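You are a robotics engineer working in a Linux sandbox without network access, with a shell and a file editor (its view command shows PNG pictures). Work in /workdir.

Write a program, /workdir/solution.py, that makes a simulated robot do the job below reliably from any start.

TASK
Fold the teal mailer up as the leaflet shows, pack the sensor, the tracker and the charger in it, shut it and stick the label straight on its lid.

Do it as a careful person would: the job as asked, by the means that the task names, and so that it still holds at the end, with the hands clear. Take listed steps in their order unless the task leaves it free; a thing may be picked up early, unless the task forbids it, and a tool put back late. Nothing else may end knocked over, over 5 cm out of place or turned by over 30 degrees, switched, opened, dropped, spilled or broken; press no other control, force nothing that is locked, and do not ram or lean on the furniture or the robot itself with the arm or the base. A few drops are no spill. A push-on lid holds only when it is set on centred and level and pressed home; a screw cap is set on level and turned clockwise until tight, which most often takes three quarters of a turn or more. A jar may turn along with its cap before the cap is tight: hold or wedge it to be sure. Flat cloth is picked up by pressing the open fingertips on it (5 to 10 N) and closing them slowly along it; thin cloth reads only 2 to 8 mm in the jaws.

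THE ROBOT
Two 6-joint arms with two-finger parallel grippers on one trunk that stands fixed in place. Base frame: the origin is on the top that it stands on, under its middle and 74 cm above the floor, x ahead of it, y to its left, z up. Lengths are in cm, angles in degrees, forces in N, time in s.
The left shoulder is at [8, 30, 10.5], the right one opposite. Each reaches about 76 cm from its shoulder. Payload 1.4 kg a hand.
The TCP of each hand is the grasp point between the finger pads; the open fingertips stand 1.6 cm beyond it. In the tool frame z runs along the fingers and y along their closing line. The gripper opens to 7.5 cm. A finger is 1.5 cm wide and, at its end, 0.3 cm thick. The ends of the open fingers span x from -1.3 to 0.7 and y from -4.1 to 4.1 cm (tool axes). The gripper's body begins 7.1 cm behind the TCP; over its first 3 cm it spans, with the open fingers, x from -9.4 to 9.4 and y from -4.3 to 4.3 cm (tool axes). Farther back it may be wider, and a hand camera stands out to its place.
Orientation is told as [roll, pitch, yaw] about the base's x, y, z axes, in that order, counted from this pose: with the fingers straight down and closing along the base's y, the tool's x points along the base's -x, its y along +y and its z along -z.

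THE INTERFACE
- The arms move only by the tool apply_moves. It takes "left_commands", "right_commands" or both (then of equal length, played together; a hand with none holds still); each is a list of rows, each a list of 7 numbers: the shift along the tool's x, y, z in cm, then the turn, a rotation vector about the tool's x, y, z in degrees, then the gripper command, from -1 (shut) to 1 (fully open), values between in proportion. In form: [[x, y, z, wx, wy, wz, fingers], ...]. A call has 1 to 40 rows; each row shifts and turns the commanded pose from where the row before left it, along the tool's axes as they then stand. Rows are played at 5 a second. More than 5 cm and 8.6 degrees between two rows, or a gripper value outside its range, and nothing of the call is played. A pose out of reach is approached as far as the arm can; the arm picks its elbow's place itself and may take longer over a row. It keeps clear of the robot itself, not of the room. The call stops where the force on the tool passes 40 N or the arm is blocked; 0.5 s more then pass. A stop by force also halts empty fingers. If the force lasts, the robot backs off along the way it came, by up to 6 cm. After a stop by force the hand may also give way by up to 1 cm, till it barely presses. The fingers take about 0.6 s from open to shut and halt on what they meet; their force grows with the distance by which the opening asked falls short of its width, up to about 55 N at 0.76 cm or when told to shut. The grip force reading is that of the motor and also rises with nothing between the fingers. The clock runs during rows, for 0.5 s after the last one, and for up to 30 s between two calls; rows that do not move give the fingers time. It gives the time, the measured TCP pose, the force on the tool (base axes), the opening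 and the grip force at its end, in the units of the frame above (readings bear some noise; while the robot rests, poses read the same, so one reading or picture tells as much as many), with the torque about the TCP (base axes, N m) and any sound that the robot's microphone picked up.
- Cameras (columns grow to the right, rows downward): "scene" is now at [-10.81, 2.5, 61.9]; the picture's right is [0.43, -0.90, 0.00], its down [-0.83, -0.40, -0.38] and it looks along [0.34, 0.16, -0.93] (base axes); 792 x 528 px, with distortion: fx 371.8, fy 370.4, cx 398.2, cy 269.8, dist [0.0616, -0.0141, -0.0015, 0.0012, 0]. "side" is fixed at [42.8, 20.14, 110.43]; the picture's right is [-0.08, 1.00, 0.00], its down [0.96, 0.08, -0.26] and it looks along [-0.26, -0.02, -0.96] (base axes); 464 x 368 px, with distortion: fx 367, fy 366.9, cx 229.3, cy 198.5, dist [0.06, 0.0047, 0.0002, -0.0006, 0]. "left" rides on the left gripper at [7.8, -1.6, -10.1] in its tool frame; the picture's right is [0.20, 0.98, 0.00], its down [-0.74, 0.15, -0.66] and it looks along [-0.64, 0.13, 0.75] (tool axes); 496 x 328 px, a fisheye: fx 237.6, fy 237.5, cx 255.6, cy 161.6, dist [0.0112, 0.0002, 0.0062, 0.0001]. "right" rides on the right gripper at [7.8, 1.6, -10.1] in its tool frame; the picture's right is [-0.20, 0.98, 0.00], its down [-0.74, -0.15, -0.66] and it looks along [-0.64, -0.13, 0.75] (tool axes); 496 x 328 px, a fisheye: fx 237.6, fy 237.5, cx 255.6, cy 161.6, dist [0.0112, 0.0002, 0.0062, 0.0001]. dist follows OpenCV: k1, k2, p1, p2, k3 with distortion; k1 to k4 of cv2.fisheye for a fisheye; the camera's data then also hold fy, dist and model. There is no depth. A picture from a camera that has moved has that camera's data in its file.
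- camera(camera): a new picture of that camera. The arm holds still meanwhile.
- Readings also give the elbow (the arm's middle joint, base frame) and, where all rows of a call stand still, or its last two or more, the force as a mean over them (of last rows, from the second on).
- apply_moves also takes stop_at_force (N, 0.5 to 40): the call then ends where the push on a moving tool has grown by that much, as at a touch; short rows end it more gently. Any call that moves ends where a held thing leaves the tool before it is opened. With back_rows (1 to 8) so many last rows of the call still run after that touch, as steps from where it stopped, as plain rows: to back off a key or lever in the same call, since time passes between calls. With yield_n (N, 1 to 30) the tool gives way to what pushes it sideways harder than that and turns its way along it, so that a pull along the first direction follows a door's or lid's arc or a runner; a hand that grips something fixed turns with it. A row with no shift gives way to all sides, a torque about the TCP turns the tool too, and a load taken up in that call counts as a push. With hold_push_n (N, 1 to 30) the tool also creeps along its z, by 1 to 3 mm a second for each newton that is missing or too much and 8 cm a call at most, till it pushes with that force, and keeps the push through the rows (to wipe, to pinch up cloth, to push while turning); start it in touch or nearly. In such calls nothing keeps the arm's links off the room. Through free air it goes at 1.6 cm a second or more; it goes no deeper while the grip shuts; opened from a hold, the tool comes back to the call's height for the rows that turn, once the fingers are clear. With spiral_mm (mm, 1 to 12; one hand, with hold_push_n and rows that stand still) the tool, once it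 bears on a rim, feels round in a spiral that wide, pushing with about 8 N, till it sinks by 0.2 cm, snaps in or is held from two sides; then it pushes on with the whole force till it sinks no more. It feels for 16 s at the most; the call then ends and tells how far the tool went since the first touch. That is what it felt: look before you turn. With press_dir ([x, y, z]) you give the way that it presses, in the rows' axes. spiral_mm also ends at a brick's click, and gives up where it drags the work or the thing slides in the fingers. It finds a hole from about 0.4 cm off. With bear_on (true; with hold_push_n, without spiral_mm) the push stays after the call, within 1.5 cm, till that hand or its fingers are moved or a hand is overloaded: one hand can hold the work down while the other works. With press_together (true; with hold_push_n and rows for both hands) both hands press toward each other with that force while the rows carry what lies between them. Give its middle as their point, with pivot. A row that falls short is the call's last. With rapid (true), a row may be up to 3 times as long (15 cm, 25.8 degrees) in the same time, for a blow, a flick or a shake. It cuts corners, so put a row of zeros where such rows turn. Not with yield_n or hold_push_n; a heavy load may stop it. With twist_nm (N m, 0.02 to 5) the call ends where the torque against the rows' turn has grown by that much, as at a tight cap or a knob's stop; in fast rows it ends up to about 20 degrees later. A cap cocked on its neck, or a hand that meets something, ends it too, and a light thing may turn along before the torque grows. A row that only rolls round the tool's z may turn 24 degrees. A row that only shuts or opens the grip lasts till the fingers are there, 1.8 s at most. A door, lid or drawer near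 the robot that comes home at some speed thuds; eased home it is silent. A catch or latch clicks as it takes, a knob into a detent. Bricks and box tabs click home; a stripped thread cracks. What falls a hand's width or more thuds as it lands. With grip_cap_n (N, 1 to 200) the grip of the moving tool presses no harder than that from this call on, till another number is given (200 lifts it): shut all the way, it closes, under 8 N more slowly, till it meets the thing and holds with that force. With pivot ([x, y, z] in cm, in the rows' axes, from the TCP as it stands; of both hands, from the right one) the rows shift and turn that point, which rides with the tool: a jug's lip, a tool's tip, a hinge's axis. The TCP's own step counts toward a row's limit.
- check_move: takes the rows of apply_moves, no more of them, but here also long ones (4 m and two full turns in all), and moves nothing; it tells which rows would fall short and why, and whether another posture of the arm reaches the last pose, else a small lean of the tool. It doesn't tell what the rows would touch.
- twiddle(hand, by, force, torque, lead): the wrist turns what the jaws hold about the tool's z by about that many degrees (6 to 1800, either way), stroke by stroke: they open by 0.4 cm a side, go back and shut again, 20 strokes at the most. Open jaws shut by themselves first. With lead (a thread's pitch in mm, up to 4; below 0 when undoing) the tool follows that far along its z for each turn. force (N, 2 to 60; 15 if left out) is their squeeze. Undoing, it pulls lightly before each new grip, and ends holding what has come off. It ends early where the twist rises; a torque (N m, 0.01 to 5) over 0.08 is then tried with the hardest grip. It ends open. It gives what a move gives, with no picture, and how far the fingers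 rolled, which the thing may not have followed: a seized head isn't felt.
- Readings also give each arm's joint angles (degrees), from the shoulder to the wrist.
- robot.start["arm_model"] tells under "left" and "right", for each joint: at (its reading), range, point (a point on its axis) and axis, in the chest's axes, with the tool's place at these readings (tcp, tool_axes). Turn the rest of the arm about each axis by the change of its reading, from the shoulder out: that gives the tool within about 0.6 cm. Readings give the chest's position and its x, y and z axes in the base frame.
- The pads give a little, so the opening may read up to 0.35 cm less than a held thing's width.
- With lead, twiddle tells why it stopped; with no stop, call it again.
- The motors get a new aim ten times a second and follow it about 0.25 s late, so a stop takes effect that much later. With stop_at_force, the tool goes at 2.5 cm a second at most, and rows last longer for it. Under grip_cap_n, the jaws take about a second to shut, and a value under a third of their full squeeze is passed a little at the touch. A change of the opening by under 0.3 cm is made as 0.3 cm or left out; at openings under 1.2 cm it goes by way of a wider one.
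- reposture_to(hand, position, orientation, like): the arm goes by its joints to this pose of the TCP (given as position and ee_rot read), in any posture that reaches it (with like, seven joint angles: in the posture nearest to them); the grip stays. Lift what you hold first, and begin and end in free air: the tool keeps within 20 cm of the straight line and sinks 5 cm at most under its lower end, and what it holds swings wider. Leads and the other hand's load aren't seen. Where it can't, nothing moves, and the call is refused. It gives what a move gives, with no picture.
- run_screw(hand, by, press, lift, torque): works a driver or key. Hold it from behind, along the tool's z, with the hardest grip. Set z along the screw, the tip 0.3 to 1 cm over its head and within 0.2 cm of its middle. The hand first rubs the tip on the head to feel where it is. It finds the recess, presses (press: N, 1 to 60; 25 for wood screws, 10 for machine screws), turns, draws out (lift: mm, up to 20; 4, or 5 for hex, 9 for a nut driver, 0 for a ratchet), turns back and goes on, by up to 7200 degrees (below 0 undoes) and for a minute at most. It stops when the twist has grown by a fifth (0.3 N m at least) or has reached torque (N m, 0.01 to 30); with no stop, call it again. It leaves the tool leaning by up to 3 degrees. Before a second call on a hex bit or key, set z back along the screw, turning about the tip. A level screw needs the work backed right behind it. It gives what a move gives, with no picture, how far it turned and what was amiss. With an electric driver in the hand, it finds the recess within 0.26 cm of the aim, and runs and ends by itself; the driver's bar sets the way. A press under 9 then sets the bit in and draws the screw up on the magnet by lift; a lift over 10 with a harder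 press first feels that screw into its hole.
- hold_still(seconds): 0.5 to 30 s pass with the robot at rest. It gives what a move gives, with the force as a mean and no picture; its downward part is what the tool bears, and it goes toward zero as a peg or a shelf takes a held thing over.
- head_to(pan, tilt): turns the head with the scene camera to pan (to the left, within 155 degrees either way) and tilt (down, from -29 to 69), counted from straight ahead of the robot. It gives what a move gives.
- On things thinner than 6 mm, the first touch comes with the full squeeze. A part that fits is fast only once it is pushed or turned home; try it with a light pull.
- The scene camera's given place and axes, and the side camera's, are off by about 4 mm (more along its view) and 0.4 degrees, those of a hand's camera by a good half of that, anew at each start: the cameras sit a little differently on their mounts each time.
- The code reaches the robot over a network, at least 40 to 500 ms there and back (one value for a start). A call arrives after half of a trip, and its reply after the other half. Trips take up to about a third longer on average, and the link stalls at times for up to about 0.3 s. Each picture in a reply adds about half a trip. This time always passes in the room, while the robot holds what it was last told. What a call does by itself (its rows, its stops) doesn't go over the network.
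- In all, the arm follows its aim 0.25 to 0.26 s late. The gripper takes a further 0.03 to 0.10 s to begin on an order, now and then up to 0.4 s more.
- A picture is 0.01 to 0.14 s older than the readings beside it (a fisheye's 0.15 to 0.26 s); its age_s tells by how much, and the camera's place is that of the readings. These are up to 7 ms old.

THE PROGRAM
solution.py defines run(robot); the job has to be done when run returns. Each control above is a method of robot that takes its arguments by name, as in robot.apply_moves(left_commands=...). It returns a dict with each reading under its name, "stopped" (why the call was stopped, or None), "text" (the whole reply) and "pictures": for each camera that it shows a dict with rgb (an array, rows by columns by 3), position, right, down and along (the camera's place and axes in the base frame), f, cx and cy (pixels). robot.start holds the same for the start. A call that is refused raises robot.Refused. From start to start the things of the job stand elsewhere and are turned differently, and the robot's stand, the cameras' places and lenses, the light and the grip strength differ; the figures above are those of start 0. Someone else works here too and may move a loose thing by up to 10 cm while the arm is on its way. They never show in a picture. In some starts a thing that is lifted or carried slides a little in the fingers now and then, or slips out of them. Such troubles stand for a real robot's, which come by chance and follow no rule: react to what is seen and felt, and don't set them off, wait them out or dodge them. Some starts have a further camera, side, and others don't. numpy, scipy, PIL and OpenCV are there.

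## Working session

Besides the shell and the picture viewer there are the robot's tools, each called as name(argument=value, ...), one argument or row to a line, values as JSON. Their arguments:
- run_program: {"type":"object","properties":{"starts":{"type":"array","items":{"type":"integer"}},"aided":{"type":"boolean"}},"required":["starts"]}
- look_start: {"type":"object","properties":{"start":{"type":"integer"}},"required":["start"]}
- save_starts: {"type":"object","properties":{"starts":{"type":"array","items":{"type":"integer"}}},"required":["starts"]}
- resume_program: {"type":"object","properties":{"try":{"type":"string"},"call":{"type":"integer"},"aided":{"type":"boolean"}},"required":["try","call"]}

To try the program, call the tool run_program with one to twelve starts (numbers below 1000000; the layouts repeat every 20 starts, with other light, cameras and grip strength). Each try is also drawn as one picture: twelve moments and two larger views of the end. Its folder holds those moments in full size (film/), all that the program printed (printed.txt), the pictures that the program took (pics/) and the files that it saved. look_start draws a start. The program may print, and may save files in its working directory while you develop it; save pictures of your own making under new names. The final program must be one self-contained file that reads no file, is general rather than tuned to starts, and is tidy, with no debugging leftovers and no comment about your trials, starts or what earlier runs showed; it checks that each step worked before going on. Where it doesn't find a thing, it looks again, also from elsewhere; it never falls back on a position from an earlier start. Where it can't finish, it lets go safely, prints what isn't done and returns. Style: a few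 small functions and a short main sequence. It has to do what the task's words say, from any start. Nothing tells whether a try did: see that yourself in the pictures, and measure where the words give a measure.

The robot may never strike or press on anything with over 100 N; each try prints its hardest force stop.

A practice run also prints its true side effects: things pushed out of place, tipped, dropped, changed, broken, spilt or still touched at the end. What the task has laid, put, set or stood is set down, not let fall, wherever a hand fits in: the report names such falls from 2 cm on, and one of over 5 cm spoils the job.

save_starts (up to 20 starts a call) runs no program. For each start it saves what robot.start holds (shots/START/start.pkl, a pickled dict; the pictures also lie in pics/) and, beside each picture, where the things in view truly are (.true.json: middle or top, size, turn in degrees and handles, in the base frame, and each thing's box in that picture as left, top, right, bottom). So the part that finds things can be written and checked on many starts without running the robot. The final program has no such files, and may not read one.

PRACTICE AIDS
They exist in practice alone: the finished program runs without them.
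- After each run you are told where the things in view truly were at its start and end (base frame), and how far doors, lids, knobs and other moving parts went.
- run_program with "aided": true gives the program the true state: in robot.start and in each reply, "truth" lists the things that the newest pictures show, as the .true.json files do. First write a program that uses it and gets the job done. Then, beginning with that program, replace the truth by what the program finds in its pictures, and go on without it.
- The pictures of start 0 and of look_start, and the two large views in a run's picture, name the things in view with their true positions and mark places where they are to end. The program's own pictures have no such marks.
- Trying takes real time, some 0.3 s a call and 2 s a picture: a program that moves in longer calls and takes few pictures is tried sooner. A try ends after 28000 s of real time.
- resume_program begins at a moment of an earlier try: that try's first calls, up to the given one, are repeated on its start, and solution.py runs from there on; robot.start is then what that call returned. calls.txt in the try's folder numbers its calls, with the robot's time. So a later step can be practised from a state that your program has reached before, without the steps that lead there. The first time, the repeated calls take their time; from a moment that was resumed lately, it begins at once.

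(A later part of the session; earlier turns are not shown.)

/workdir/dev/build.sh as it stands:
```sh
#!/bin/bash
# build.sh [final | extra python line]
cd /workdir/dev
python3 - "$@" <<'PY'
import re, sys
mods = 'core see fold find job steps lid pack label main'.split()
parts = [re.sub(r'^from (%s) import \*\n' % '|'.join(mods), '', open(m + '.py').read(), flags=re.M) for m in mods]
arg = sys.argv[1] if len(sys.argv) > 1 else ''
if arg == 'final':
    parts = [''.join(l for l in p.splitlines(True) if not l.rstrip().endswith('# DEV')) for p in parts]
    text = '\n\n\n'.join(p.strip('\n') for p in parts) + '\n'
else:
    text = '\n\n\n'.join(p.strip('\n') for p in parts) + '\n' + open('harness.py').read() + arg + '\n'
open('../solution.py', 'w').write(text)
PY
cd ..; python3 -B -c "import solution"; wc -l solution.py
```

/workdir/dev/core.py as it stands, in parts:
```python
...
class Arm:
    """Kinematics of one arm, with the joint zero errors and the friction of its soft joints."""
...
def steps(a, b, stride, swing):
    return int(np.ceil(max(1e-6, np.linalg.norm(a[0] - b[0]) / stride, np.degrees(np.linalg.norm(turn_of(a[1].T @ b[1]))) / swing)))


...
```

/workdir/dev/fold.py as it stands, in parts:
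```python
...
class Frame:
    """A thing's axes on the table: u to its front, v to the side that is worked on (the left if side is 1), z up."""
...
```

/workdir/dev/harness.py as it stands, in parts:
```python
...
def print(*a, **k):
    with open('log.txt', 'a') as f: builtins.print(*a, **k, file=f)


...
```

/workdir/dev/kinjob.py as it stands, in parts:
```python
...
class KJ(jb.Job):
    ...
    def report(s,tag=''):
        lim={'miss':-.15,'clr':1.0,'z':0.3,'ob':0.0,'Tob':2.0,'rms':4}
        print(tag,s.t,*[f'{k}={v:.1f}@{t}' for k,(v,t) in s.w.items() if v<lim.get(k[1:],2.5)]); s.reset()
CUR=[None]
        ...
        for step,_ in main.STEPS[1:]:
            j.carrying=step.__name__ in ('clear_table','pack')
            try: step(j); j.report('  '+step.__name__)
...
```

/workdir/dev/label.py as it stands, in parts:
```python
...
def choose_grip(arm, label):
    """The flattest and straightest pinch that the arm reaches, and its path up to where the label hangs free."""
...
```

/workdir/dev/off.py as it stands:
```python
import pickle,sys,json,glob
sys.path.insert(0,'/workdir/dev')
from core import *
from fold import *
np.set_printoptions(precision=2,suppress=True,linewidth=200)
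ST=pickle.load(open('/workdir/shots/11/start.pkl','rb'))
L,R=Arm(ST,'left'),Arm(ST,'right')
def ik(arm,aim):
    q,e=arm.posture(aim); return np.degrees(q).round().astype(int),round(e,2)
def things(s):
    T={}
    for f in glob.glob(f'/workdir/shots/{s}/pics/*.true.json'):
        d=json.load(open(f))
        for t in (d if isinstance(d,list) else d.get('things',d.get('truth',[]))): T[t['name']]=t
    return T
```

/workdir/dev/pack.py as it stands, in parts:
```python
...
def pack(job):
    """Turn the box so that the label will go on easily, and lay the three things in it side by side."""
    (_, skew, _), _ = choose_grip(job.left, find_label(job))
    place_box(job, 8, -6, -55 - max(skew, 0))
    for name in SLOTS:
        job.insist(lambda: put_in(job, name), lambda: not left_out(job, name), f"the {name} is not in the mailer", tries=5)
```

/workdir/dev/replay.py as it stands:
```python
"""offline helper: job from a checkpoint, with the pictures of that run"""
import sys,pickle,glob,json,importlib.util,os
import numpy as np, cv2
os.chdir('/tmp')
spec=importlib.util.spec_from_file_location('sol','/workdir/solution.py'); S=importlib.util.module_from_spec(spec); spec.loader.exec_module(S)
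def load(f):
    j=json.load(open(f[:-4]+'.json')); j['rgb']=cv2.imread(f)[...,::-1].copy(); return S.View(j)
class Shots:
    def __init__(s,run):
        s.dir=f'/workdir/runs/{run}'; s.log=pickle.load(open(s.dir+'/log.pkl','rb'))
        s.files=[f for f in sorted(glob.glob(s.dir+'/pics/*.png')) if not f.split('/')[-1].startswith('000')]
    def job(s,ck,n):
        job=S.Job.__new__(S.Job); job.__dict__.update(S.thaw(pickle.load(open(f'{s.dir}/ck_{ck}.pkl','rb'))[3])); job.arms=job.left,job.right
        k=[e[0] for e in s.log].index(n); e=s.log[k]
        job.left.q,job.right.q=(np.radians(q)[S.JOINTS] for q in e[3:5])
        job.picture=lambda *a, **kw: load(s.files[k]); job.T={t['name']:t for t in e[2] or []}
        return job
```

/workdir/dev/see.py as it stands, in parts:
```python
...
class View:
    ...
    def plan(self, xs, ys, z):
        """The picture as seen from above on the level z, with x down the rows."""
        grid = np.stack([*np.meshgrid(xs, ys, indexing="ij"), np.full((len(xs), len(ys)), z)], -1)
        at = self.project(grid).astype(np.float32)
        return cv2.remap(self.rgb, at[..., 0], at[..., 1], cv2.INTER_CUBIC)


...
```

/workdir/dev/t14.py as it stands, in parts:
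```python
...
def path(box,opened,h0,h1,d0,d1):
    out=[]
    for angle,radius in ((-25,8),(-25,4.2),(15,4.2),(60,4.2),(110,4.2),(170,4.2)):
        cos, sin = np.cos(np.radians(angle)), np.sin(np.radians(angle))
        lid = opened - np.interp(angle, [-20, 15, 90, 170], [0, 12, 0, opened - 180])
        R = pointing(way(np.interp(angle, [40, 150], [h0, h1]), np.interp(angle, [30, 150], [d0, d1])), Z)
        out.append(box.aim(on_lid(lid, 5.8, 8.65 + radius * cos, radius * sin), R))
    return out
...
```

View /tmp/v.png

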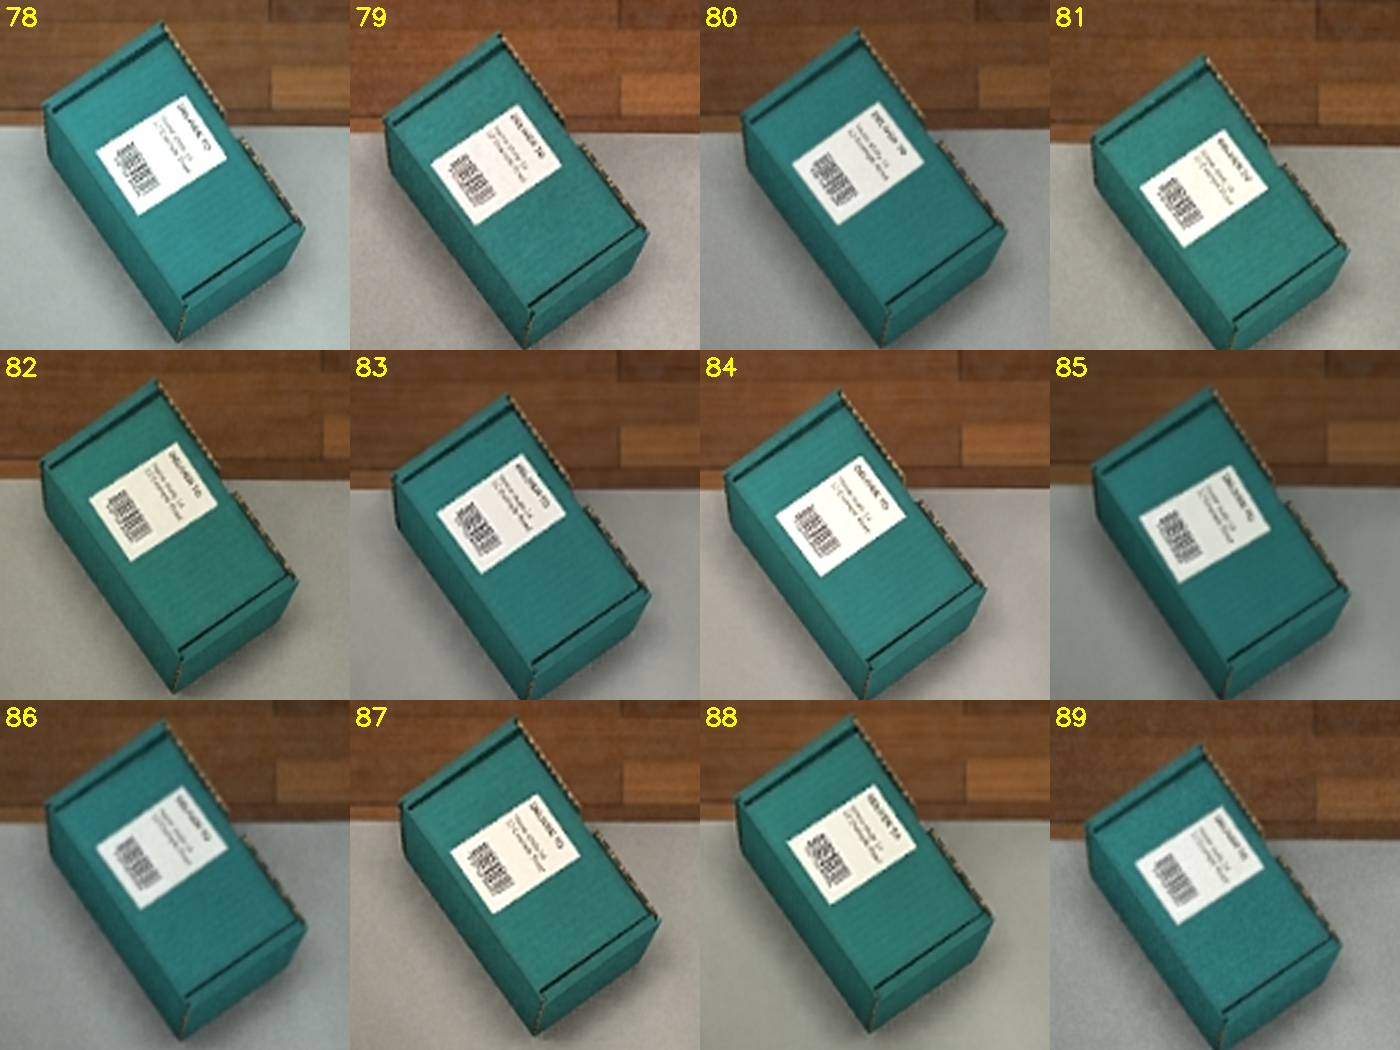

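View /workdir/view/leaf.png

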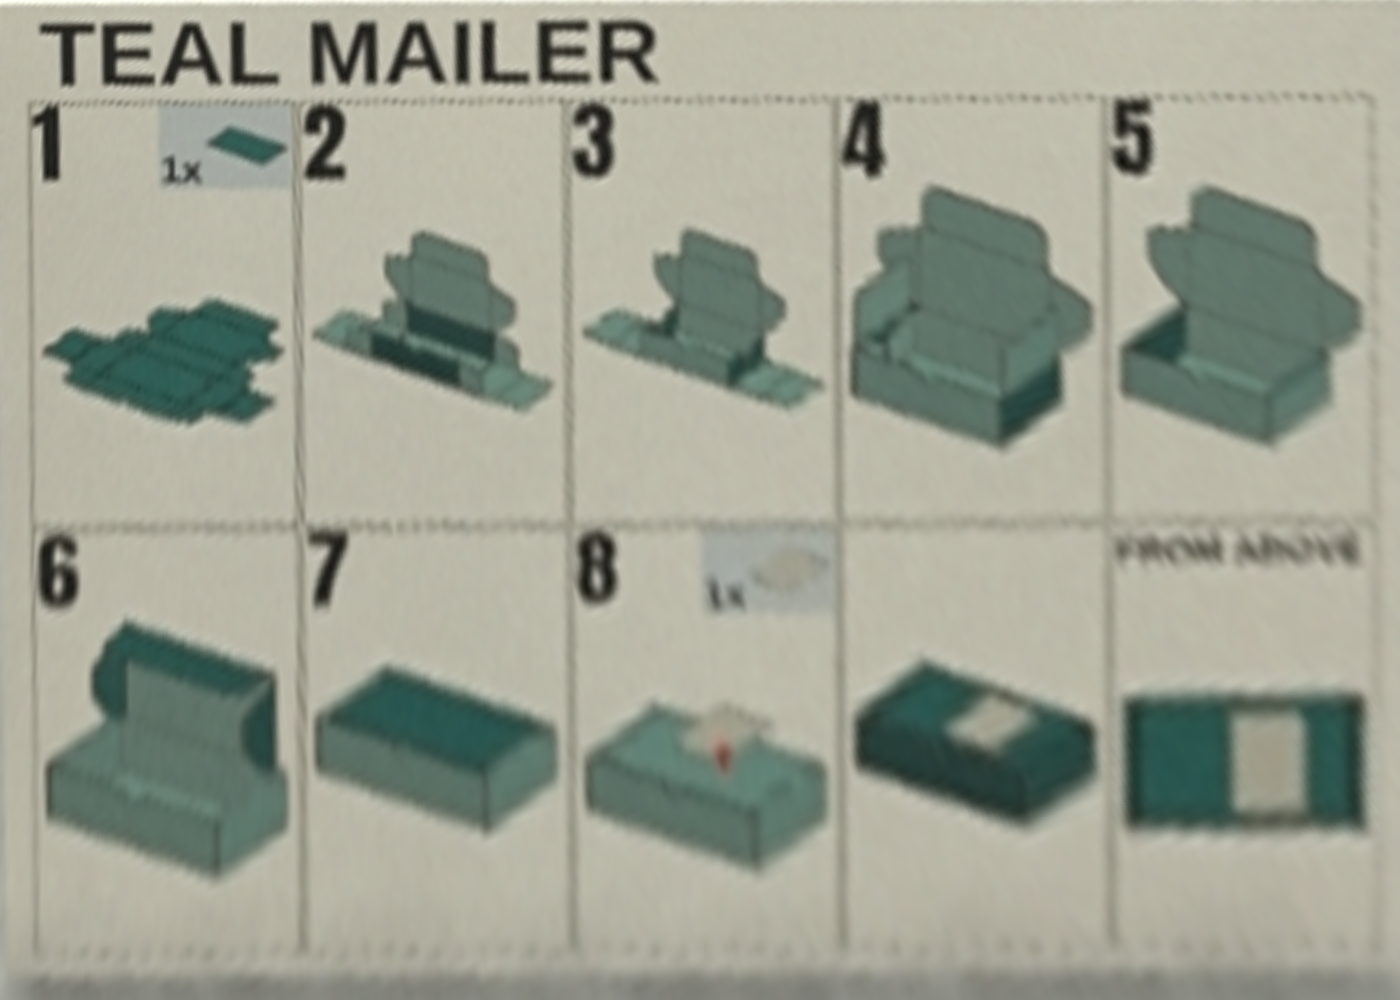

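```bash
cd /workdir; cat > /tmp/m.py <<'E'
import numpy as np
R={78:((26.0,-5.9,35),(27.0,-4.9,-146)),79:((25.8,-5.3,37),(26.7,-3.8,-144)),80:((25.9,-5.4,36),(26.7,-4.2,-143)),81:((25.2,-5.6,37),(25.7,-4.3,-143)),
82:((25.9,-5.6,36),(27.5,-4.4,-146)),83:((25.5,-5.7,35),(27.3,-4.1,-144)),84:((25.9,-5.2,36),(27.2,-4.1,-144)),85:((25.8,-5.3,34),(26.3,-4.0,-148)),
86:((25.9,-5.7,35),(27.3,-4.5,-144)),87:((26.0,-6.1,36),(26.6,-5.0,-145)),88:((26.2,-5.7,35),(27.3,-4.7,-145)),89:((25.6,-5.5,35),(27.2,-4.5,-145))}
for s,(b,l) in R.items():
    a=np.radians(b[2]-90); d=np.subtract(l[:2],b[:2]); print(s,'u %.1f v %.1f skew %d'%(d@[np.cos(a),np.sin(a)],d@[-np.sin(a),np.cos(a)],(l[2]-b[2]+90)%180-90),end=' | ')
E
python3 /tmp/m.py; python3 - <<'E'
import cv2,glob,numpy as np,json,sys
sys.path.insert(0,'/workdir/dev')
from replay import *
ims=[]
for s in range(20):
    best=None
    for f in glob.glob(f'/workdir/shots/{s}/**/*scene.png',recursive=True):
        v=load(f); im=v.plan(np.arange(-42,-8,0.15),np.arange(-14,48,0.15),8)[...,::-1].copy()
        ims.append(cv2.putText(cv2.resize(im,(350,192)),str(s),(5,20),0,.7,(0,255,255),2))
cv2.imwrite('/tmp/v.png',np.vstack([np.hstack(ims[i:i+4]) for i in range(0,20,4)]))
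E
```

```text
78 u -0.2 v 1.4 skew -1 | 79 u -0.7 v 1.6 skew -1 | 80 u -0.5 v 1.4 skew 1 | 81 u -0.7 v 1.2 skew 0 | 82 u -0.0 v 2.0 skew -2 | 83 u -0.3 v 2.4 skew 1 | 84 u -0.1 v 1.7 skew 0 | 85 u -0.8 v 1.1 skew -2 | 86 u -0.2 v 1.8 skew 1 | 87 u -0.5 v 1.1 skew -1 | 88 u -0.2 v 1.5 skew 0 | 89 u 0.1 v 1.9 skew 0 | 
```

View /tmp/v.png

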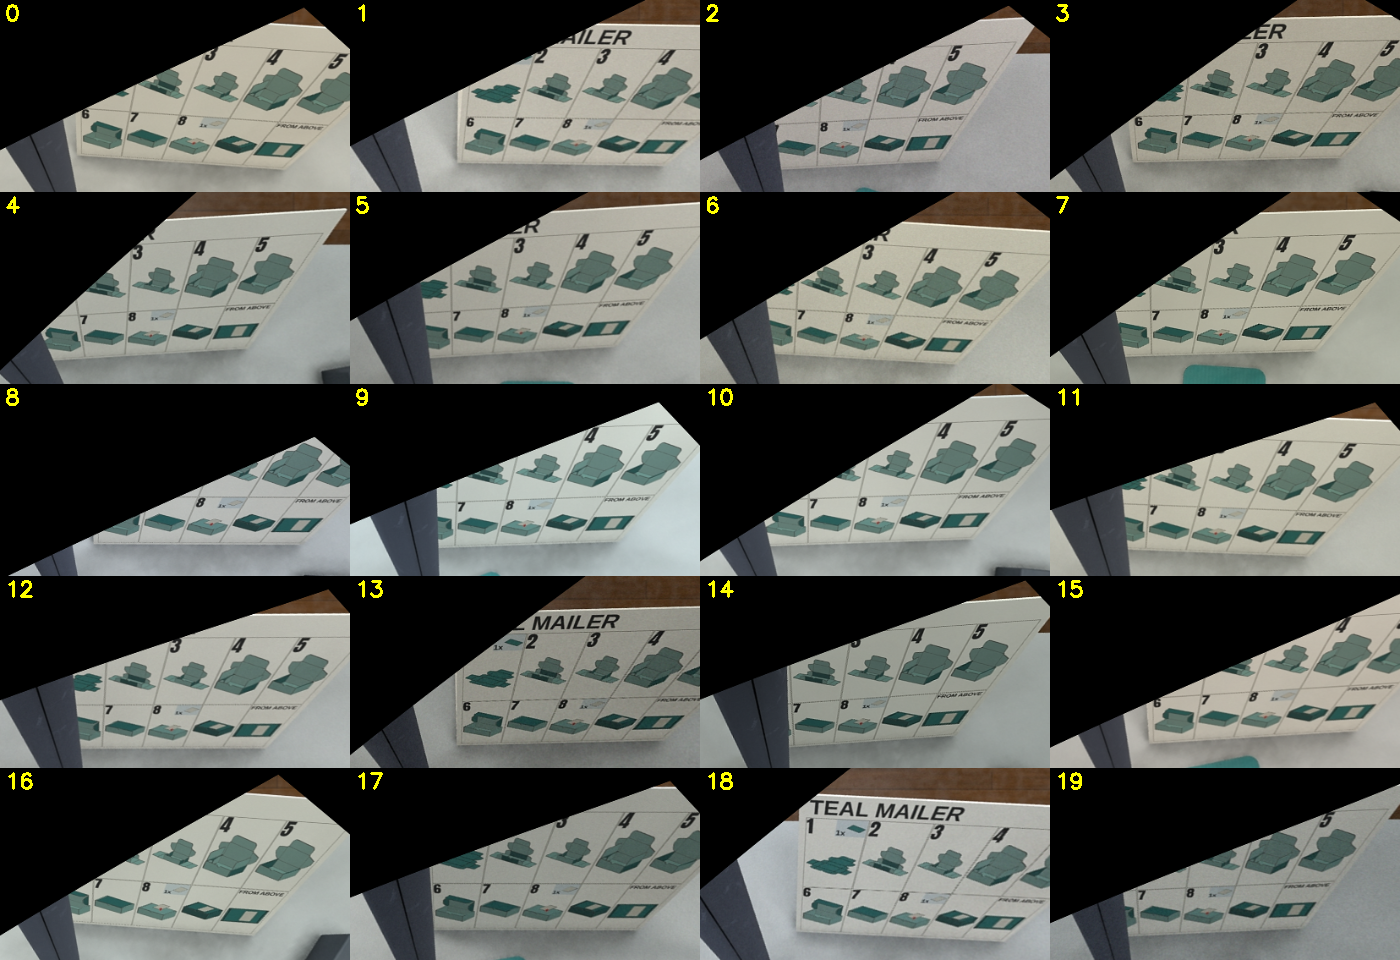

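```bash
cd /workdir/dev; cat > mc1.py <<'E'
from off import *
import label as L, core, time
from fold import *
arm=core.Arm(ST,'left')
P=[]
for s in range(20):
    t=things(s)['label']; y=t['yaw']-90; f=np.array(t['centre'][:2])-4.05*np.array([np.cos(np.radians(y)),np.sin(np.radians(y))]); P.append((*f,y))
    print(s,np.round(f,1),y,np.round(things(s)['teal mailer']['centre'][:2],1),things(s)['teal mailer']['yaw']-90,end=' | ')
P=np.array(P); print(P.min(0),P.max(0))
for y in (-35,-20,0,20,36):
  print('yaw',y)
  for fy in (48,51,55,60):
    row=[]
    for fx in (-6,-1,4,9,15):
        lab=Frame(*(np.array([fx,fy])+4.05*np.array([np.cos(np.radians(y)),np.sin(np.radians(y))])),y)
        try: row.append('%3d %3d %3d'%L.choose_grip(arm,lab)[0])
        except Stuck: row.append('    ---    ')
    print('  ',fy,' | '.join(row),flush=True)
E
time timeout 550 python3 mc1.py
```

```text
0 [10.2 59.3] -19.0 [22.6 16.8] 10.0 | 1 [ 5.  60.1] 9.0 [21.6 13.9] 24.0 | 2 [ 7.9 51.8] -28.0 [19.9 12.6] -21.0 | 3 [ 0.7 50.9] -26.0 [23.  18.9] -6.0 | 4 [-5.4 56.1] 10.0 [22.8 17.2] -7.0 | 5 [ 1.6 48.8] 18.0 [20.9 21.1] -1.0 | 6 [10.5 52. ] 36.0 [23.1 20.3] 21.0 | 7 [ 6.9 57.4] 36.0 [17.1 16.6] -3.0 | 8 [-0.8 50.8] -5.0 [24.9 21.1] 5.0 | 9 [12.9 51.2] -2.0 [20.6 16.5] 23.0 | 10 [-2.  48.5] -5.0 [23.6 23.1] 6.0 | 11 [ 9.7 51.2] 29.0 [25.8  9.1] 2.0 | 12 [11.4 53.9] -31.0 [21.9 18.1] 29.0 | 13 [ 5.3 58.5] -1.0 [22.9 23.3] 9.0 | 14 [ 0.3 47.3] -32.0 [23.5 13. ] 11.0 | 15 [ 4.6 60. ] -39.0 [19.3 23.1] 12.0 | 16 [-4.1 51.2] -33.0 [24.6 16.6] -5.0 | 17 [ 5.2 50.9] -18.0 [21.2 16.1] 10.0 | 18 [15.8 57.5] -20.0 [21.7 17.7] 29.0 | 19 [ 4.9 53.6] -25.0 [21.4 17.8] -27.0 | [ -5.39  47.35 -39.  ] [15.79 60.07 36.  ]
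yaw -35
   48  60   0   0 |  70  15   0 |  45  15   0 |  30 -15   0 |  20 -45   0
   51  35 -30   0 |  50  15   0 |  40  15   0 |  25 -15   0 |  20 -30   0
   55  15 -15   0 |  25  15   0 |  20   0   0 |  15 -15   0 |  25 -15   0
   60  15   0   0 |  20   0   0 |  15   0   0 |  25   0   0 |  20 -15   0
yaw -20
   48  45  30   0 |  45  15   0 |  30 -15   0 |  30 -30   0 |  25 -45   0
   51  25  15   0 |  25   0   0 |  25 -15   0 |  25 -30   0 |  20 -45   0
   55  15   0   0 |  25   0   0 |  20 -15   0 |  15 -30   0 |  25 -30   0
   60  20   0   0 |  20   0   0 |  20 -15   0 |  25 -15   0 |  20 -30   0
yaw 0
   48  30   0   0 |  30 -15   0 |  25 -45   0 |  40 -30   0 |  40 -45   0
   51  20 -15   0 |  20 -30   0 |  20 -45   0 |  25 -45   0 |  35 -45   0
   55  15 -15   0 |  25 -15   0 |  25 -30   0 |  30 -30   0 |  30 -45   0
   60  20 -15   0 |  25 -15   0 |  20 -30   0 |  30 -30   0 |  25 -45   0
yaw 20
   48  20 -30   0 |  25 -45   0 |  35 -45   0 |  50 -30   0 |  65 -15   0
   51  20 -30   0 |  20 -45   0 |  30 -45   0 |  40 -45   0 |  65 -15   0
   55  20 -30   0 |  30 -30   0 |  25 -45   0 |  35 -45   0 |  50 -45   0
   60  20 -30   0 |  30 -30   0 |  25 -45   0 |  35 -45   0 |  45 -45   0
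yaw 36
   48  20 -45   0 |  35 -45   0 |  50 -30   0 |  70   0   0 |  70 -15   0
   51  20 -45   0 |  30 -45   0 |  50 -30   0 |  65 -15   0 |  70 -15   0
   55  25 -45   0 |  30 -45   0 |  40 -45   0 |  50 -45   0 |  70 -30   0
   60  25 -45   0 |  30 -45   0 |  40 -45   0 |  50 -45   0 |  60 -45   0
real	0m13.147s
user	0m12.798s
sys	0m0.081s
```

```bash
cd /workdir/dev; ./build.sh; cat > mc2.py <<'E'
from kinjob import *
for s in range(int(sys.argv[1]),int(sys.argv[2])):
    r=np.random.default_rng(s); U=r.uniform
    box=Frame(U(16,27),U(8,25),U(-32,32))
    T={'sensor':Frame(U(14,29),U(-23,-4),U(45,135)),'tracker':Frame(U(10,24),U(-21,-8),U(45,135)),'charger':Frame(U(-1,13),U(-16,-6),U(45,135)),'label':Frame(U(0,19),U(48,61),U(-40,38))}
    j=KJ(box,{},T); CUR[0]=j; print('##',s,*[f'{k[:3]} {t.x:.0f} {t.y:.0f} {t.yaw:.0f};' for k,t in {'box':box,**T}.items()],flush=True)
    for step in (pack.clear_table,steps.raise_walls):
        j.carrying=step.__name__=='clear_table'
        try: step(j); j.report('  '+step.__name__)
        except Stuck as e: print('  STUCK',step.__name__,e); break
E
nohup nice -n 19 python3 mc2.py 100 170 > /tmp/mc2.txt 2>&1 &
```

```text
1829 solution.py
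```

run_program(
  starts=[90,91,92,93,94,95,96,97,98,99,107,108],
  aided=true,
)

```text
start 90: the program ran to its end; ended at 1110 s after 505 calls; force stops 0; side effects: none; picture: runs/057_start90/film.png
truly, at the start (base frame, cm): teal mailer middle [23.6, 23.1, 0.2], turned 96.0 degrees; sensor middle [23.2, -17.6, 0.9], turned 116.0 degrees; teal mailer inside top [23.2, 23.0, 0.3], turned 96.0 degrees; tracker middle [14.3, -10.1, 0.9], turned 104.0 degrees; charger middle [3.5, -11.0, 0.9], turned 114.0 degrees; label middle [2.0, 48.1, 7.5], turned 85.0 degrees; teal mailer front wall middle [32.3, 24.0, 0.2], turned to 0.0 degrees (shut 90.0, open 0.0); teal mailer right front ear middle [30.9, 35.9, 0.2], turned to -0.0 degrees (shut 90.0, open 0.0); teal mailer left front ear middle [33.4, 12.0, 0.2], turned to -0.0 degrees (shut 90.0, open 0.0); teal mailer right outer wall middle [22.2, 36.0, 0.2], turned to -0.0 degrees (shut 90.0, open 0.0); teal mailer right wall top middle [21.8, 39.5, 0.2], turned to 0.0 degrees (shut 90.0, open 0.0); teal mailer right inner wall middle [21.5, 42.9, 0.2], turned to 0.0 degrees (shut 90.0, open 0.0); teal mailer left outer wall middle [24.9, 10.1, 0.2], turned to -0.0 degrees (shut 90.0, open 0.0); teal mailer back wall middle [14.8, 22.1, 0.2], turned to -0.0 degrees (shut 90.0, open 0.0); teal mailer left wall top middle [25.3, 6.7, 0.2], turned to 0.0 degrees (shut 90.0, open 0.0); teal mailer left inner wall middle [25.7, 3.3, 0.2], turned to 0.0 degrees (shut 90.0, open 0.0)
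truly, at the end (base frame, cm): teal mailer middle [25.7, -5.7, 0.2], turned 34.0 degrees; sensor middle [29.8, -2.2, 1.2], turned 126.0 degrees; teal mailer inside top [25.5, -5.3, 0.3], turned 34.0 degrees; charger middle [20.4, -7.7, 1.2], turned 123.0 degrees; label middle [26.3, -4.3, 6.4], turned -144.0 degrees; teal mailer front wall middle [28.9, -10.4, 3.3], turned to 89.4 degrees (shut 90.0, open 0.0); teal mailer left front ear middle [19.6, -13.7, 3.2], turned to 89.5 degrees (shut 90.0, open 0.0); teal mailer tuck flap middle [28.7, -10.1, 3.2], turned to 88.1 degrees (shut 90.0, open 0.0); teal mailer left wall top middle [17.8, -11.0, 6.5], turned to 88.2 degrees (shut 90.0, open 0.0); teal mailer left lid wing middle [18.4, -10.5, 3.9], turned to 89.1 degrees (shut 90.0, open 0.0); teal mailer left inner wall middle [18.2, -10.8, 3.4], turned to 91.2 degrees (shut 90.0, open 0.0); teal mailer left outer wall middle [17.6, -11.2, 3.3], turned to 89.6 degrees (shut 90.0, open 0.0); teal mailer lid middle [25.7, -5.6, 6.2], turned to 91.5 degrees (shut 90.0, open 0.0); teal mailer left back ear middle [16.1, -8.5, 3.1], turned to 89.5 degrees (shut 90.0, open 0.0); teal mailer right front ear middle [35.4, -2.9, 3.2], turned to 89.5 degrees (shut 90.0, open 0.0); teal mailer right back ear middle [31.8, 2.2, 3.1], turned to 89.5 degrees (shut 90.0, open 0.0)
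truly, parts that move: teal mailer front wall turns from 90 (shut) to 0 (open) degrees: 0 at the start, 0 to 156.9 on the way, 89.4 at the end; teal mailer right front ear turns from 90 (shut) to 0 (open) degrees: -0 at the start, -64.7 to 156.6 on the way, 89.5 at the end; teal mailer left front ear turns from 90 (shut) to 0 (open) degrees: -0 at the start, -64.7 to 157.6 on the way, 89.5 at the end; teal mailer right outer wall turns from 90 (shut) to 0 (open) degrees: -0 at the start, -0.4 to 90.5 on the way, 89.6 at the end; teal mailer right wall top turns from 90 (shut) to 0 (open) degrees: 0 at the start, 0 to 99 on the way, 87.2 at the end; teal mailer right inner wall turns from 90 (shut) to 0 (open) degrees: 0 at the start, 0 to 95.8 on the way, 92.1 at the end; teal mailer left outer wall turns from 90 (shut) to 0 (open) degrees: -0 at the start, -0.1 to 90.5 on the way, 89.6 at the end; teal mailer back wall turns from 90 (shut) to 0 (open) degrees: -0 at the start, -0 to 160.5 on the way, 90.9 at the end

start 91: the program ran to its end; ended at 1265 s after 535 calls; force stops 0; side effects: none; picture: runs/057_start91/film.png
truly, at the start (base frame, cm): teal mailer middle [25.8, 9.1, 0.2], turned 92.0 degrees; sensor middle [24.7, -21.1, 0.9], turned 88.0 degrees; teal mailer inside top [25.4, 9.1, 0.3], turned 92.0 degrees; tracker middle [13.4, -19.8, 0.9], turned 118.0 degrees; charger middle [1.3, -14.4, 0.9], turned 87.0 degrees; label middle [13.2, 53.2, 7.5], turned 119.0 degrees; teal mailer right front ear middle [34.1, 21.3, 0.2], turned to -0.0 degrees (shut 90.0, open 0.0); teal mailer right inner wall middle [25.3, 29.0, 0.2], turned to 0.0 degrees (shut 90.0, open 0.0); teal mailer right wall top middle [25.4, 25.6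, 0.2], turned to 0.0 degrees (shut 90.0, open 0.0); teal mailer right outer wall middle [25.5, 22.1, 0.2], turned to -0.0 degrees (shut 90.0, open 0.0); teal mailer front wall middle [34.6, 9.3, 0.2], turned to -0.0 degrees (shut 90.0, open 0.0); teal mailer left inner wall middle [26.4, -10.8, 0.2], turned to 0.0 degrees (shut 90.0, open 0.0); teal mailer right back ear middle [16.8, 20.8, 0.2], turned to 0.0 degrees (shut 90.0, open 0.0); teal mailer left wall top middle [26.3, -7.4, 0.2], turned to 0.0 degrees (shut 90.0, open 0.0); teal mailer left front ear middle [34.8, -2.6, 0.2], turned to -0.0 degrees (shut 90.0, open 0.0); teal mailer left outer wall middle [26.2, -3.9, 0.2], turned to -0.0 degrees (shut 90.0, open 0.0)
truly, at the end (base frame, cm): teal mailer middle [25.4, -5.0, 0.2], turned 37.0 degrees; sensor middle [28.6, -1.5, 1.2], turned 127.0 degrees; teal mailer inside top [25.1, -4.7, 0.3], turned 37.0 degrees; charger middle [19.8, -7.8, 1.2], turned 125.0 degrees; label middle [26.4, -3.8, 6.4], turned -145.0 degrees; teal mailer left front ear middle [19.7, -13.3, 3.2], turned to 89.5 degrees (shut 90.0, open 0.0); teal mailer front wall middle [28.8, -9.6, 3.3], turned to 89.4 degrees (shut 90.0, open 0.0); teal mailer tuck flap middle [28.6, -9.3, 3.3], turned to 88.5 degrees (shut 90.0, open 0.0); teal mailer left wall top middle [17.7, -10.7, 6.5], turned to 89.0 degrees (shut 90.0, open 0.0); teal mailer left lid wing middle [18.3, -10.2, 3.9], turned to 89.1 degrees (shut 90.0, open 0.0); teal mailer left outer wall middle [17.5, -10.9, 3.3], turned to 89.6 degrees (shut 90.0, open 0.0); teal mailer left inner wall middle [18.1, -10.5, 3.4], turned to 90.4 degrees (shut 90.0, open 0.0); teal mailer lid middle [25.3, -5.0, 6.3], turned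 to 91.1 degrees (shut 90.0, open 0.0); label feeder middle [9.6, 51.2, 3.8], turned 119.0 degrees; teal mailer right back ear middle [31.1, 3.2, 3.1], turned to 89.5 degrees (shut 90.0, open 0.0); teal mailer right front ear middle [34.9, -1.8, 3.2], turned to 89.5 degrees (shut 90.0, open 0.0)
truly, parts that move: teal mailer right front ear turns from 90 (shut) to 0 (open) degrees: -0 at the start, -77 to 156.8 on the way, 89.5 at the end; teal mailer right inner wall turns from 90 (shut) to 0 (open) degrees: 0 at the start, 0 to 100.7 on the way, 93.2 at the end; teal mailer right wall top turns from 90 (shut) to 0 (open) degrees: 0 at the start, 0 to 98.2 on the way, 86.1 at the end; teal mailer right outer wall turns from 90 (shut) to 0 (open) degrees: -0 at the start, -0.5 to 90.5 on the way, 89.6 at the end; teal mailer front wall turns from 90 (shut) to 0 (open) degrees: -0 at the start, -4.2 to 160.6 on the way, 89.4 at the end; teal mailer left inner wall turns from 90 (shut) to 0 (open) degrees: 0 at the start, 0 to 95 on the way, 90.4 at the end; teal mailer right back ear turns from 90 (shut) to 0 (open) degrees: 0 at the start, -74.1 to 157.4 on the way, 89.5 at the end; teal mailer left wall top turns from 90 (shut) to 0 (open) degrees: 0 at the start, 0 to 99.2 on the way, 89 at the end

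start 92: the program ran to its end; ended at 1353 s after 568 calls; force stops 0; side effects: none; picture: runs/057_start92/film.png
truly, at the start (base frame, cm): teal mailer middle [21.9, 18.1, 0.2], turned 119.0 degrees; sensor middle [22.1, -15.2, 0.9], turned 74.0 degrees; teal mailer inside top [21.6, 17.9, 0.3], turned 119.0 degrees; tracker middle [13.0, -16.4, 0.9], turned 87.0 degrees; charger middle [3.3, -10.4, 0.9], turned 64.0 degrees; label middle [14.9, 51.8, 7.5], turned 59.0 degrees; teal mailer front wall middle [29.7, 22.2, 0.2], turned to 0.0 degrees (shut 90.0, open 0.0); teal mailer right front ear middle [23.8, 32.7, 0.2], turned to -0.0 degrees (shut 90.0, open 0.0); teal mailer left front ear middle [35.3, 11.7, 0.2], turned to -0.0 degrees (shut 90.0, open 0.0); teal mailer right outer wall middle [15.7, 29.5, 0.2], turned to -0.0 degrees (shut 90.0, open 0.0); teal mailer left outer wall middle [28.2, 6.6, 0.2], turned to -0.0 degrees (shut 90.0, open 0.0); teal mailer left wall top middle [29.8, 3.6, 0.2], turned to 0.0 degrees (shut 90.0, open 0.0); teal mailer left inner wall middle [31.5, 0.6, 0.2], turned to 0.0 degrees (shut 90.0, open 0.0); teal mailer back wall middle [14.2, 13.8, 0.2], turned to -0.0 degrees (shut 90.0, open 0.0); teal mailer right back ear middle [8.6, 24.5, 0.2], turned to 0.0 degrees (shut 90.0, open 0.0); teal mailer left back ear middle [20.1, 3.4, 0.2], turned to 0.0 degrees (shut 90.0, open 0.0)
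truly, at the end (base frame, cm): teal mailer middle [25.3, -5.3, 0.2], turned 35.0 degrees; sensor middle [29.1, -1.5, 1.2], turned -55.0 degrees; teal mailer inside top [25.1, -5.0, 0.3], turned 35.0 degrees; charger middle [20.0, -7.2, 1.2], turned 123.0 degrees; label middle [26.7, -4.1, 6.4], turned -145.0 degrees; teal mailer front wall middle [28.5, -10.0, 3.3], turned to 89.4 degrees (shut 90.0, open 0.0); teal mailer left front ear middle [19.3, -13.3, 3.2], turned to 89.5 degrees (shut 90.0, open 0.0); teal mailer tuck flap middle [28.4, -9.7, 3.2], turned to 88.1 degrees (shut 90.0, open 0.0); teal mailer left wall top middle [17.5, -10.7, 6.5], turned to 86.1 degrees (shut 90.0, open 0.0); teal mailer left lid wing middle [18.1, -10.1, 3.9], turned to 90.1 degrees (shut 90.0, open 0.0); teal mailer left inner wall middle [17.8, -10.5, 3.4], turned to 93.2 degrees (shut 90.0, open 0.0); teal mailer left outer wall middle [17.2, -10.9, 3.3], turned to 89.6 degrees (shut 90.0, open 0.0); teal mailer lid middle [25.3, -5.3, 6.2], turned to 91.5 degrees (shut 90.0, open 0.0); label feeder middle [11.4, 53.9, 3.8], turned 59.0 degrees; teal mailer left back ear middle [15.7, -8.1, 3.1], turned to 89.5 degrees (shut 90.0, open 0.0); teal mailer right back ear middle [31.4, 2.6, 3.1], turned to 89.5 degrees (shut 90.0, open 0.0)
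truly, parts that move: teal mailer front wall turns from 90 (shut) to 0 (open) degrees: 0 at the start, 0 to 152.3 on the way, 89.4 at the end; teal mailer right front ear turns from 90 (shut) to 0 (open) degrees: -0 at the start, -49.3 to 156.4 on the way, 89.5 at the end; teal mailer left front ear turns from 90 (shut) to 0 (open) degrees: -0 at the start, -49.3 to 157.7 on the way, 89.5 at the end; teal mailer right outer wall turns from 90 (shut) to 0 (open) degrees: -0 at the start, -0.5 to 90.5 on the way, 89.6 at the end; teal mailer left outer wall turns from 90 (shut) to 0 (open) degrees: -0 at the start, -0.1 to 90.5 on the way, 89.6 at the end; teal mailer left wall top turns from 90 (shut) to 0 (open) degrees: 0 at the start, 0 to 99.1 on the way, 86.1 at the end; teal mailer left inner wall turns from 90 (shut) to 0 (open) degrees: 0 at the start, 0 to 109.4 on the way, 93.2 at the end; teal mailer back wall turns from 90 (shut) to 0 (open) degrees: -0 at the start, -0 to 160.3 on the way, 90.9 at the end

start 93: the program ran to its end; ended at 1283 s after 523 calls; force stops 0; side effects: none; picture: runs/057_start93/film.png
truly, at the start (base frame, cm): teal mailer middle [22.9, 23.3, 0.2], turned 99.0 degrees; sensor middle [13.6, -3.0, 0.9], turned 76.0 degrees; teal mailer inside top [22.5, 23.2, 0.3], turned 99.0 degrees; tracker middle [19.8, -13.6, 0.9], turned 101.0 degrees; charger middle [5.4, -13.5, 0.9], turned 108.0 degrees; label middle [9.3, 58.4, 7.5], turned 89.0 degrees; teal mailer front wall middle [31.6, 24.7, 0.2], turned to 0.0 degrees (shut 90.0, open 0.0); teal mailer right front ear middle [29.6, 36.5, 0.2], turned to -0.0 degrees (shut 90.0, open 0.0); teal mailer left front ear middle [33.4, 12.9, 0.2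], turned to -0.0 degrees (shut 90.0, open 0.0); teal mailer right outer wall middle [20.8, 36.1, 0.2], turned to -0.0 degrees (shut 90.0, open 0.0); teal mailer right wall top middle [20.3, 39.6, 0.2], turned to 0.0 degrees (shut 90.0, open 0.0); teal mailer left outer wall middle [25.0, 10.5, 0.2], turned to -0.0 degrees (shut 90.0, open 0.0); teal mailer right inner wall middle [19.7, 43.0, 0.2], turned to 0.0 degrees (shut 90.0, open 0.0); teal mailer left wall top middle [25.6, 7.0, 0.2], turned to 0.0 degrees (shut 90.0, open 0.0); teal mailer back wall middle [14.2, 21.9, 0.2], turned to -0.0 degrees (shut 90.0, open 0.0); teal mailer right back ear middle [12.5, 33.8, 0.2], turned to 0.0 degrees (shut 90.0, open 0.0)
truly, at the end (base frame, cm): teal mailer middle [25.5, -5.6, 0.2], turned 35.0 degrees; sensor middle [29.1, -1.8, 1.2], turned 125.0 degrees; teal mailer inside top [25.3, -5.3, 0.3], turned 35.0 degrees; charger middle [20.0, -7.7, 1.2], turned 124.0 degrees; label middle [26.7, -4.3, 6.4], turned -146.0 degrees; teal mailer front wall middle [28.8, -10.3, 3.3], turned to 89.4 degrees (shut 90.0, open 0.0); teal mailer left front ear middle [19.5, -13.6, 3.2], turned to 89.5 degrees (shut 90.0, open 0.0); teal mailer tuck flap middle [28.6, -10.0, 3.2], turned to 88.1 degrees (shut 90.0, open 0.0); teal mailer left wall top middle [17.7, -11.0, 6.5], turned to 87.9 degrees (shut 90.0, open 0.0); teal mailer left lid wing middle [18.3, -10.4, 3.9], turned to 89.1 degrees (shut 90.0, open 0.0); teal mailer left inner wall middle [18.0, -10.8, 3.4], turned to 91.5 degrees (shut 90.0, open 0.0); teal mailer left outer wall middle [17.4, -11.2, 3.3], turned to 89.6 degrees (shut 90.0, open 0.0); teal mailer lid middle [25.5, -5.5, 6.2], turned to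 91.5 degrees (shut 90.0, open 0.0); teal mailer left back ear middle [15.9, -8.4, 3.1], turned to 89.5 degrees (shut 90.0, open 0.0); teal mailer right front ear middle [35.2, -2.8, 3.2], turned to 89.5 degrees (shut 90.0, open 0.0); teal mailer right back ear middle [31.6, 2.4, 3.1], turned to 89.5 degrees (shut 90.0, open 0.0)
truly, parts that move: teal mailer front wall turns from 90 (shut) to 0 (open) degrees: 0 at the start, 0 to 158 on the way, 89.4 at the end; teal mailer right front ear turns from 90 (shut) to 0 (open) degrees: -0 at the start, -68.5 to 156.3 on the way, 89.5 at the end; teal mailer left front ear turns from 90 (shut) to 0 (open) degrees: -0 at the start, -68.5 to 156.9 on the way, 89.5 at the end; teal mailer right outer wall turns from 90 (shut) to 0 (open) degrees: -0 at the start, -0.3 to 90.5 on the way, 89.6 at the end; teal mailer right wall top turns from 90 (shut) to 0 (open) degrees: 0 at the start, 0 to 99 on the way, 85 at the end; teal mailer left outer wall turns from 90 (shut) to 0 (open) degrees: -0 at the start, -0.1 to 90.5 on the way, 89.6 at the end; teal mailer right inner wall turns from 90 (shut) to 0 (open) degrees: 0 at the start, 0 to 112.2 on the way, 94.3 at the end; teal mailer left wall top turns from 90 (shut) to 0 (open) degrees: 0 at the start, 0 to 99.1 on the way, 87.9 at the end

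start 94: the program ran to its end; ended at 1238 s after 519 calls; force stops 0; side effects: none; picture: runs/057_start94/film.png
truly, at the start (base frame, cm): teal mailer middle [23.5, 13.0, 0.2], turned 101.0 degrees; sensor middle [26.9, -18.1, 0.9], turned 127.0 degrees; teal mailer inside top [23.1, 12.9, 0.3], turned 101.0 degrees; tracker middle [17.2, -13.2, 0.9], turned 103.0 degrees; charger middle [7.6, -14.6, 0.9], turned 119.0 degrees; label middle [3.7, 45.2, 7.5], turned 58.0 degrees; teal mailer right front ear middle [29.7, 26.4, 0.2], turned to -0.0 degrees (shut 90.0, open 0.0); teal mailer front wall middle [32.1, 14.7, 0.2], turned to 0.0 degrees (shut 90.0, open 0.0); teal mailer right outer wall middle [21.0, 25.8, 0.2], turned to -0.0 degrees (shut 90.0, open 0.0); teal mailer right wall top middle [20.3, 29.2, 0.2], turned to 0.0 degrees (shut 90.0, open 0.0); teal mailer right inner wall middle [19.7, 32.6, 0.2], turned to 0.0 degrees (shut 90.0, open 0.0); teal mailer left inner wall middle [27.2, -6.5, 0.2], turned to 0.0 degrees (shut 90.0, open 0.0); teal mailer left front ear middle [34.2, 2.9, 0.2], turned to -0.0 degrees (shut 90.0, open 0.0); teal mailer right back ear middle [12.7, 23.1, 0.2], turned to 0.0 degrees (shut 90.0, open 0.0); teal mailer left wall top middle [26.6, -3.2, 0.2], turned to 0.0 degrees (shut 90.0, open 0.0); teal mailer back wall middle [14.8, 11.3, 0.2], turned to -0.0 degrees (shut 90.0, open 0.0)
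truly, at the end (base frame, cm): teal mailer middle [26.1, -5.4, 0.2], turned 20.0 degrees; sensor middle [30.7, -2.9, 1.2], turned 111.0 degrees; teal mailer inside top [25.9, -5.0, 0.3], turned 20.0 degrees; label middle [27.4, -4.4, 6.4], turned -160.0 degrees; teal mailer front wall middle [28.0, -10.7, 3.3], turned to 89.5 degrees (shut 90.0, open 0.0); teal mailer tuck flap middle [27.9, -10.4, 3.2], turned to 88.1 degrees (shut 90.0, open 0.0); teal mailer left front ear middle [18.2, -11.6, 3.2], turned to 89.5 degrees (shut 90.0, open 0.0); teal mailer lid middle [26.0, -5.3, 6.2], turned to 91.5 degrees (shut 90.0, open 0.0); teal mailer left wall top middle [17.1, -8.7, 6.5], turned to 86.5 degrees (shut 90.0, open 0.0); teal mailer right front ear middle [36.1, -5.1, 3.2], turned to 89.5 degrees (shut 90.0, open 0.0); teal mailer left lid wing middle [17.8, -8.3, 3.9], turned to 89.1 degrees (shut 90.0, open 0.0); teal mailer left inner wall middle [17.5, -8.5, 3.4], turned to 92.8 degrees (shut 90.0, open 0.0); teal mailer left outer wall middle [16.8, -8.8, 3.3], turned to 89.6 degrees (shut 90.0, open 0.0); teal mailer right wall top middle [35.0, -2.1, 6.5], turned to 83.5 degrees (shut 90.0, open 0.0); teal mailer right lid wing middle [34.2, -2.3, 3.9], turned to 91.1 degrees (shut 90.0, open 0.0); teal mailer right inner wall middle [34.7, -2.3, 3.4], turned to 95.8 degrees (shut 90.0, open 0.0)
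truly, parts that move: teal mailer right front ear turns from 90 (shut) to 0 (open) degrees: -0 at the start, -72.2 to 156.9 on the way, 89.5 at the end; teal mailer front wall turns from 90 (shut) to 0 (open) degrees: 0 at the start, 0 to 159.2 on the way, 89.5 at the end; teal mailer right outer wall turns from 90 (shut) to 0 (open) degrees: -0 at the start, -0.4 to 90.5 on the way, 89.6 at the end; teal mailer right wall top turns from 90 (shut) to 0 (open) degrees: 0 at the start, 0 to 98.3 on the way, 83.5 at the end; teal mailer right inner wall turns from 90 (shut) to 0 (open) degrees: 0 at the start, 0 to 110.5 on the way, 95.8 at the end; teal mailer left inner wall turns from 90 (shut) to 0 (open) degrees: 0 at the start, -0.1 to 99.1 on the way, 92.8 at the end; teal mailer left front ear turns from 90 (shut) to 0 (open) degrees: -0 at the start, -72.2 to 156.8 on the way, 89.5 at the end; teal mailer right back ear turns from 90 (shut) to 0 (open) degrees: 0 at the start, -75.7 to 157.4 on the way, 89.5 at the end

start 95: the program ran to its end; ended at 1280 s after 530 calls; force stops 0; side effects: none; picture: runs/057_start95/film.png
truly, at the start (base frame, cm): teal mailer middle [19.3, 23.1, 0.2], turned 102.0 degrees; sensor middle [24.6, -13.9, 0.9], turned 71.0 degrees; teal mailer inside top [18.9, 23.0, 0.3], turned 102.0 degrees; tracker middle [15.6, -9.8, 0.9], turned 90.0 degrees; charger middle [7.4, -7.8, 0.9], turned 101.0 degrees; label middle [7.7, 57.5, 7.5], turned 51.0 degrees; teal mailer front wall middle [27.9, 24.8, 0.2], turned to 0.0 degrees (shut 90.0, open 0.0); teal mailer right front ear middle [25.4, 36.6, 0.2], turned to -0.0 degrees (shut 90.0, open 0.0); teal mailer left front ear middle [30.2, 13.1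, 0.2], turned to -0.0 degrees (shut 90.0, open 0.0); teal mailer right outer wall middle [16.7, 35.8, 0.2], turned to -0.0 degrees (shut 90.0, open 0.0); teal mailer right wall top middle [16.0, 39.2, 0.2], turned to 0.0 degrees (shut 90.0, open 0.0); teal mailer left outer wall middle [22.0, 10.3, 0.2], turned to -0.0 degrees (shut 90.0, open 0.0); teal mailer right inner wall middle [15.3, 42.5, 0.2], turned to 0.0 degrees (shut 90.0, open 0.0); teal mailer left wall top middle [22.7, 6.9, 0.2], turned to 0.0 degrees (shut 90.0, open 0.0); teal mailer back wall middle [10.7, 21.3, 0.2], turned to -0.0 degrees (shut 90.0, open 0.0); teal mailer left inner wall middle [23.4, 3.6, 0.2], turned to 0.0 degrees (shut 90.0, open 0.0)
truly, at the end (base frame, cm): teal mailer middle [26.1, -5.6, 0.2], turned 35.0 degrees; sensor middle [29.2, -2.0, 1.2], turned 128.0 degrees; teal mailer inside top [25.9, -5.3, 0.3], turned 35.0 degrees; charger middle [20.5, -8.0, 1.2], turned 124.0 degrees; label middle [27.5, -4.4, 6.4], turned -146.0 degrees; teal mailer front wall middle [29.4, -10.3, 3.3], turned to 89.4 degrees (shut 90.0, open 0.0); teal mailer left front ear middle [20.1, -13.7, 3.2], turned to 89.5 degrees (shut 90.0, open 0.0); teal mailer tuck flap middle [29.2, -10.0, 3.2], turned to 88.1 degrees (shut 90.0, open 0.0); teal mailer left wall top middle [18.3, -11.1, 6.5], turned to 87.4 degrees (shut 90.0, open 0.0); teal mailer left lid wing middle [18.9, -10.5, 3.9], turned to 89.1 degrees (shut 90.0, open 0.0); teal mailer left outer wall middle [18.0, -11.3, 3.3], turned to 89.6 degrees (shut 90.0, open 0.0); teal mailer left inner wall middle [18.6, -10.9, 3.4], turned to 92.0 degrees (shut 90.0, open 0.0); teal mailer lid middle [26.1, -5.6, 6.2], turned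 to 91.5 degrees (shut 90.0, open 0.0); teal mailer left back ear middle [16.5, -8.5, 3.1], turned to 89.5 degrees (shut 90.0, open 0.0); teal mailer right front ear middle [35.7, -2.8, 3.2], turned to 89.5 degrees (shut 90.0, open 0.0); teal mailer right back ear middle [32.1, 2.4, 3.1], turned to 89.5 degrees (shut 90.0, open 0.0)
truly, parts that move: teal mailer front wall turns from 90 (shut) to 0 (open) degrees: 0 at the start, 0 to 159.2 on the way, 89.4 at the end; teal mailer right front ear turns from 90 (shut) to 0 (open) degrees: -0 at the start, -72.4 to 156.5 on the way, 89.5 at the end; teal mailer left front ear turns from 90 (shut) to 0 (open) degrees: -0 at the start, -72.4 to 156 on the way, 89.5 at the end; teal mailer right outer wall turns from 90 (shut) to 0 (open) degrees: -0 at the start, -0.3 to 90.5 on the way, 89.6 at the end; teal mailer right wall top turns from 90 (shut) to 0 (open) degrees: 0 at the start, 0 to 98.7 on the way, 86.4 at the end; teal mailer left outer wall turns from 90 (shut) to 0 (open) degrees: -0 at the start, -0.1 to 90.5 on the way, 89.6 at the end; teal mailer right inner wall turns from 90 (shut) to 0 (open) degrees: 0 at the start, 0 to 110.4 on the way, 92.9 at the end; teal mailer left wall top turns from 90 (shut) to 0 (open) degrees: 0 at the start, 0 to 99.1 on the way, 87.4 at the end

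start 96: the program ran to its end; ended at 1138 s after 511 calls; force stops 0; side effects: none; picture: runs/057_start96/film.png
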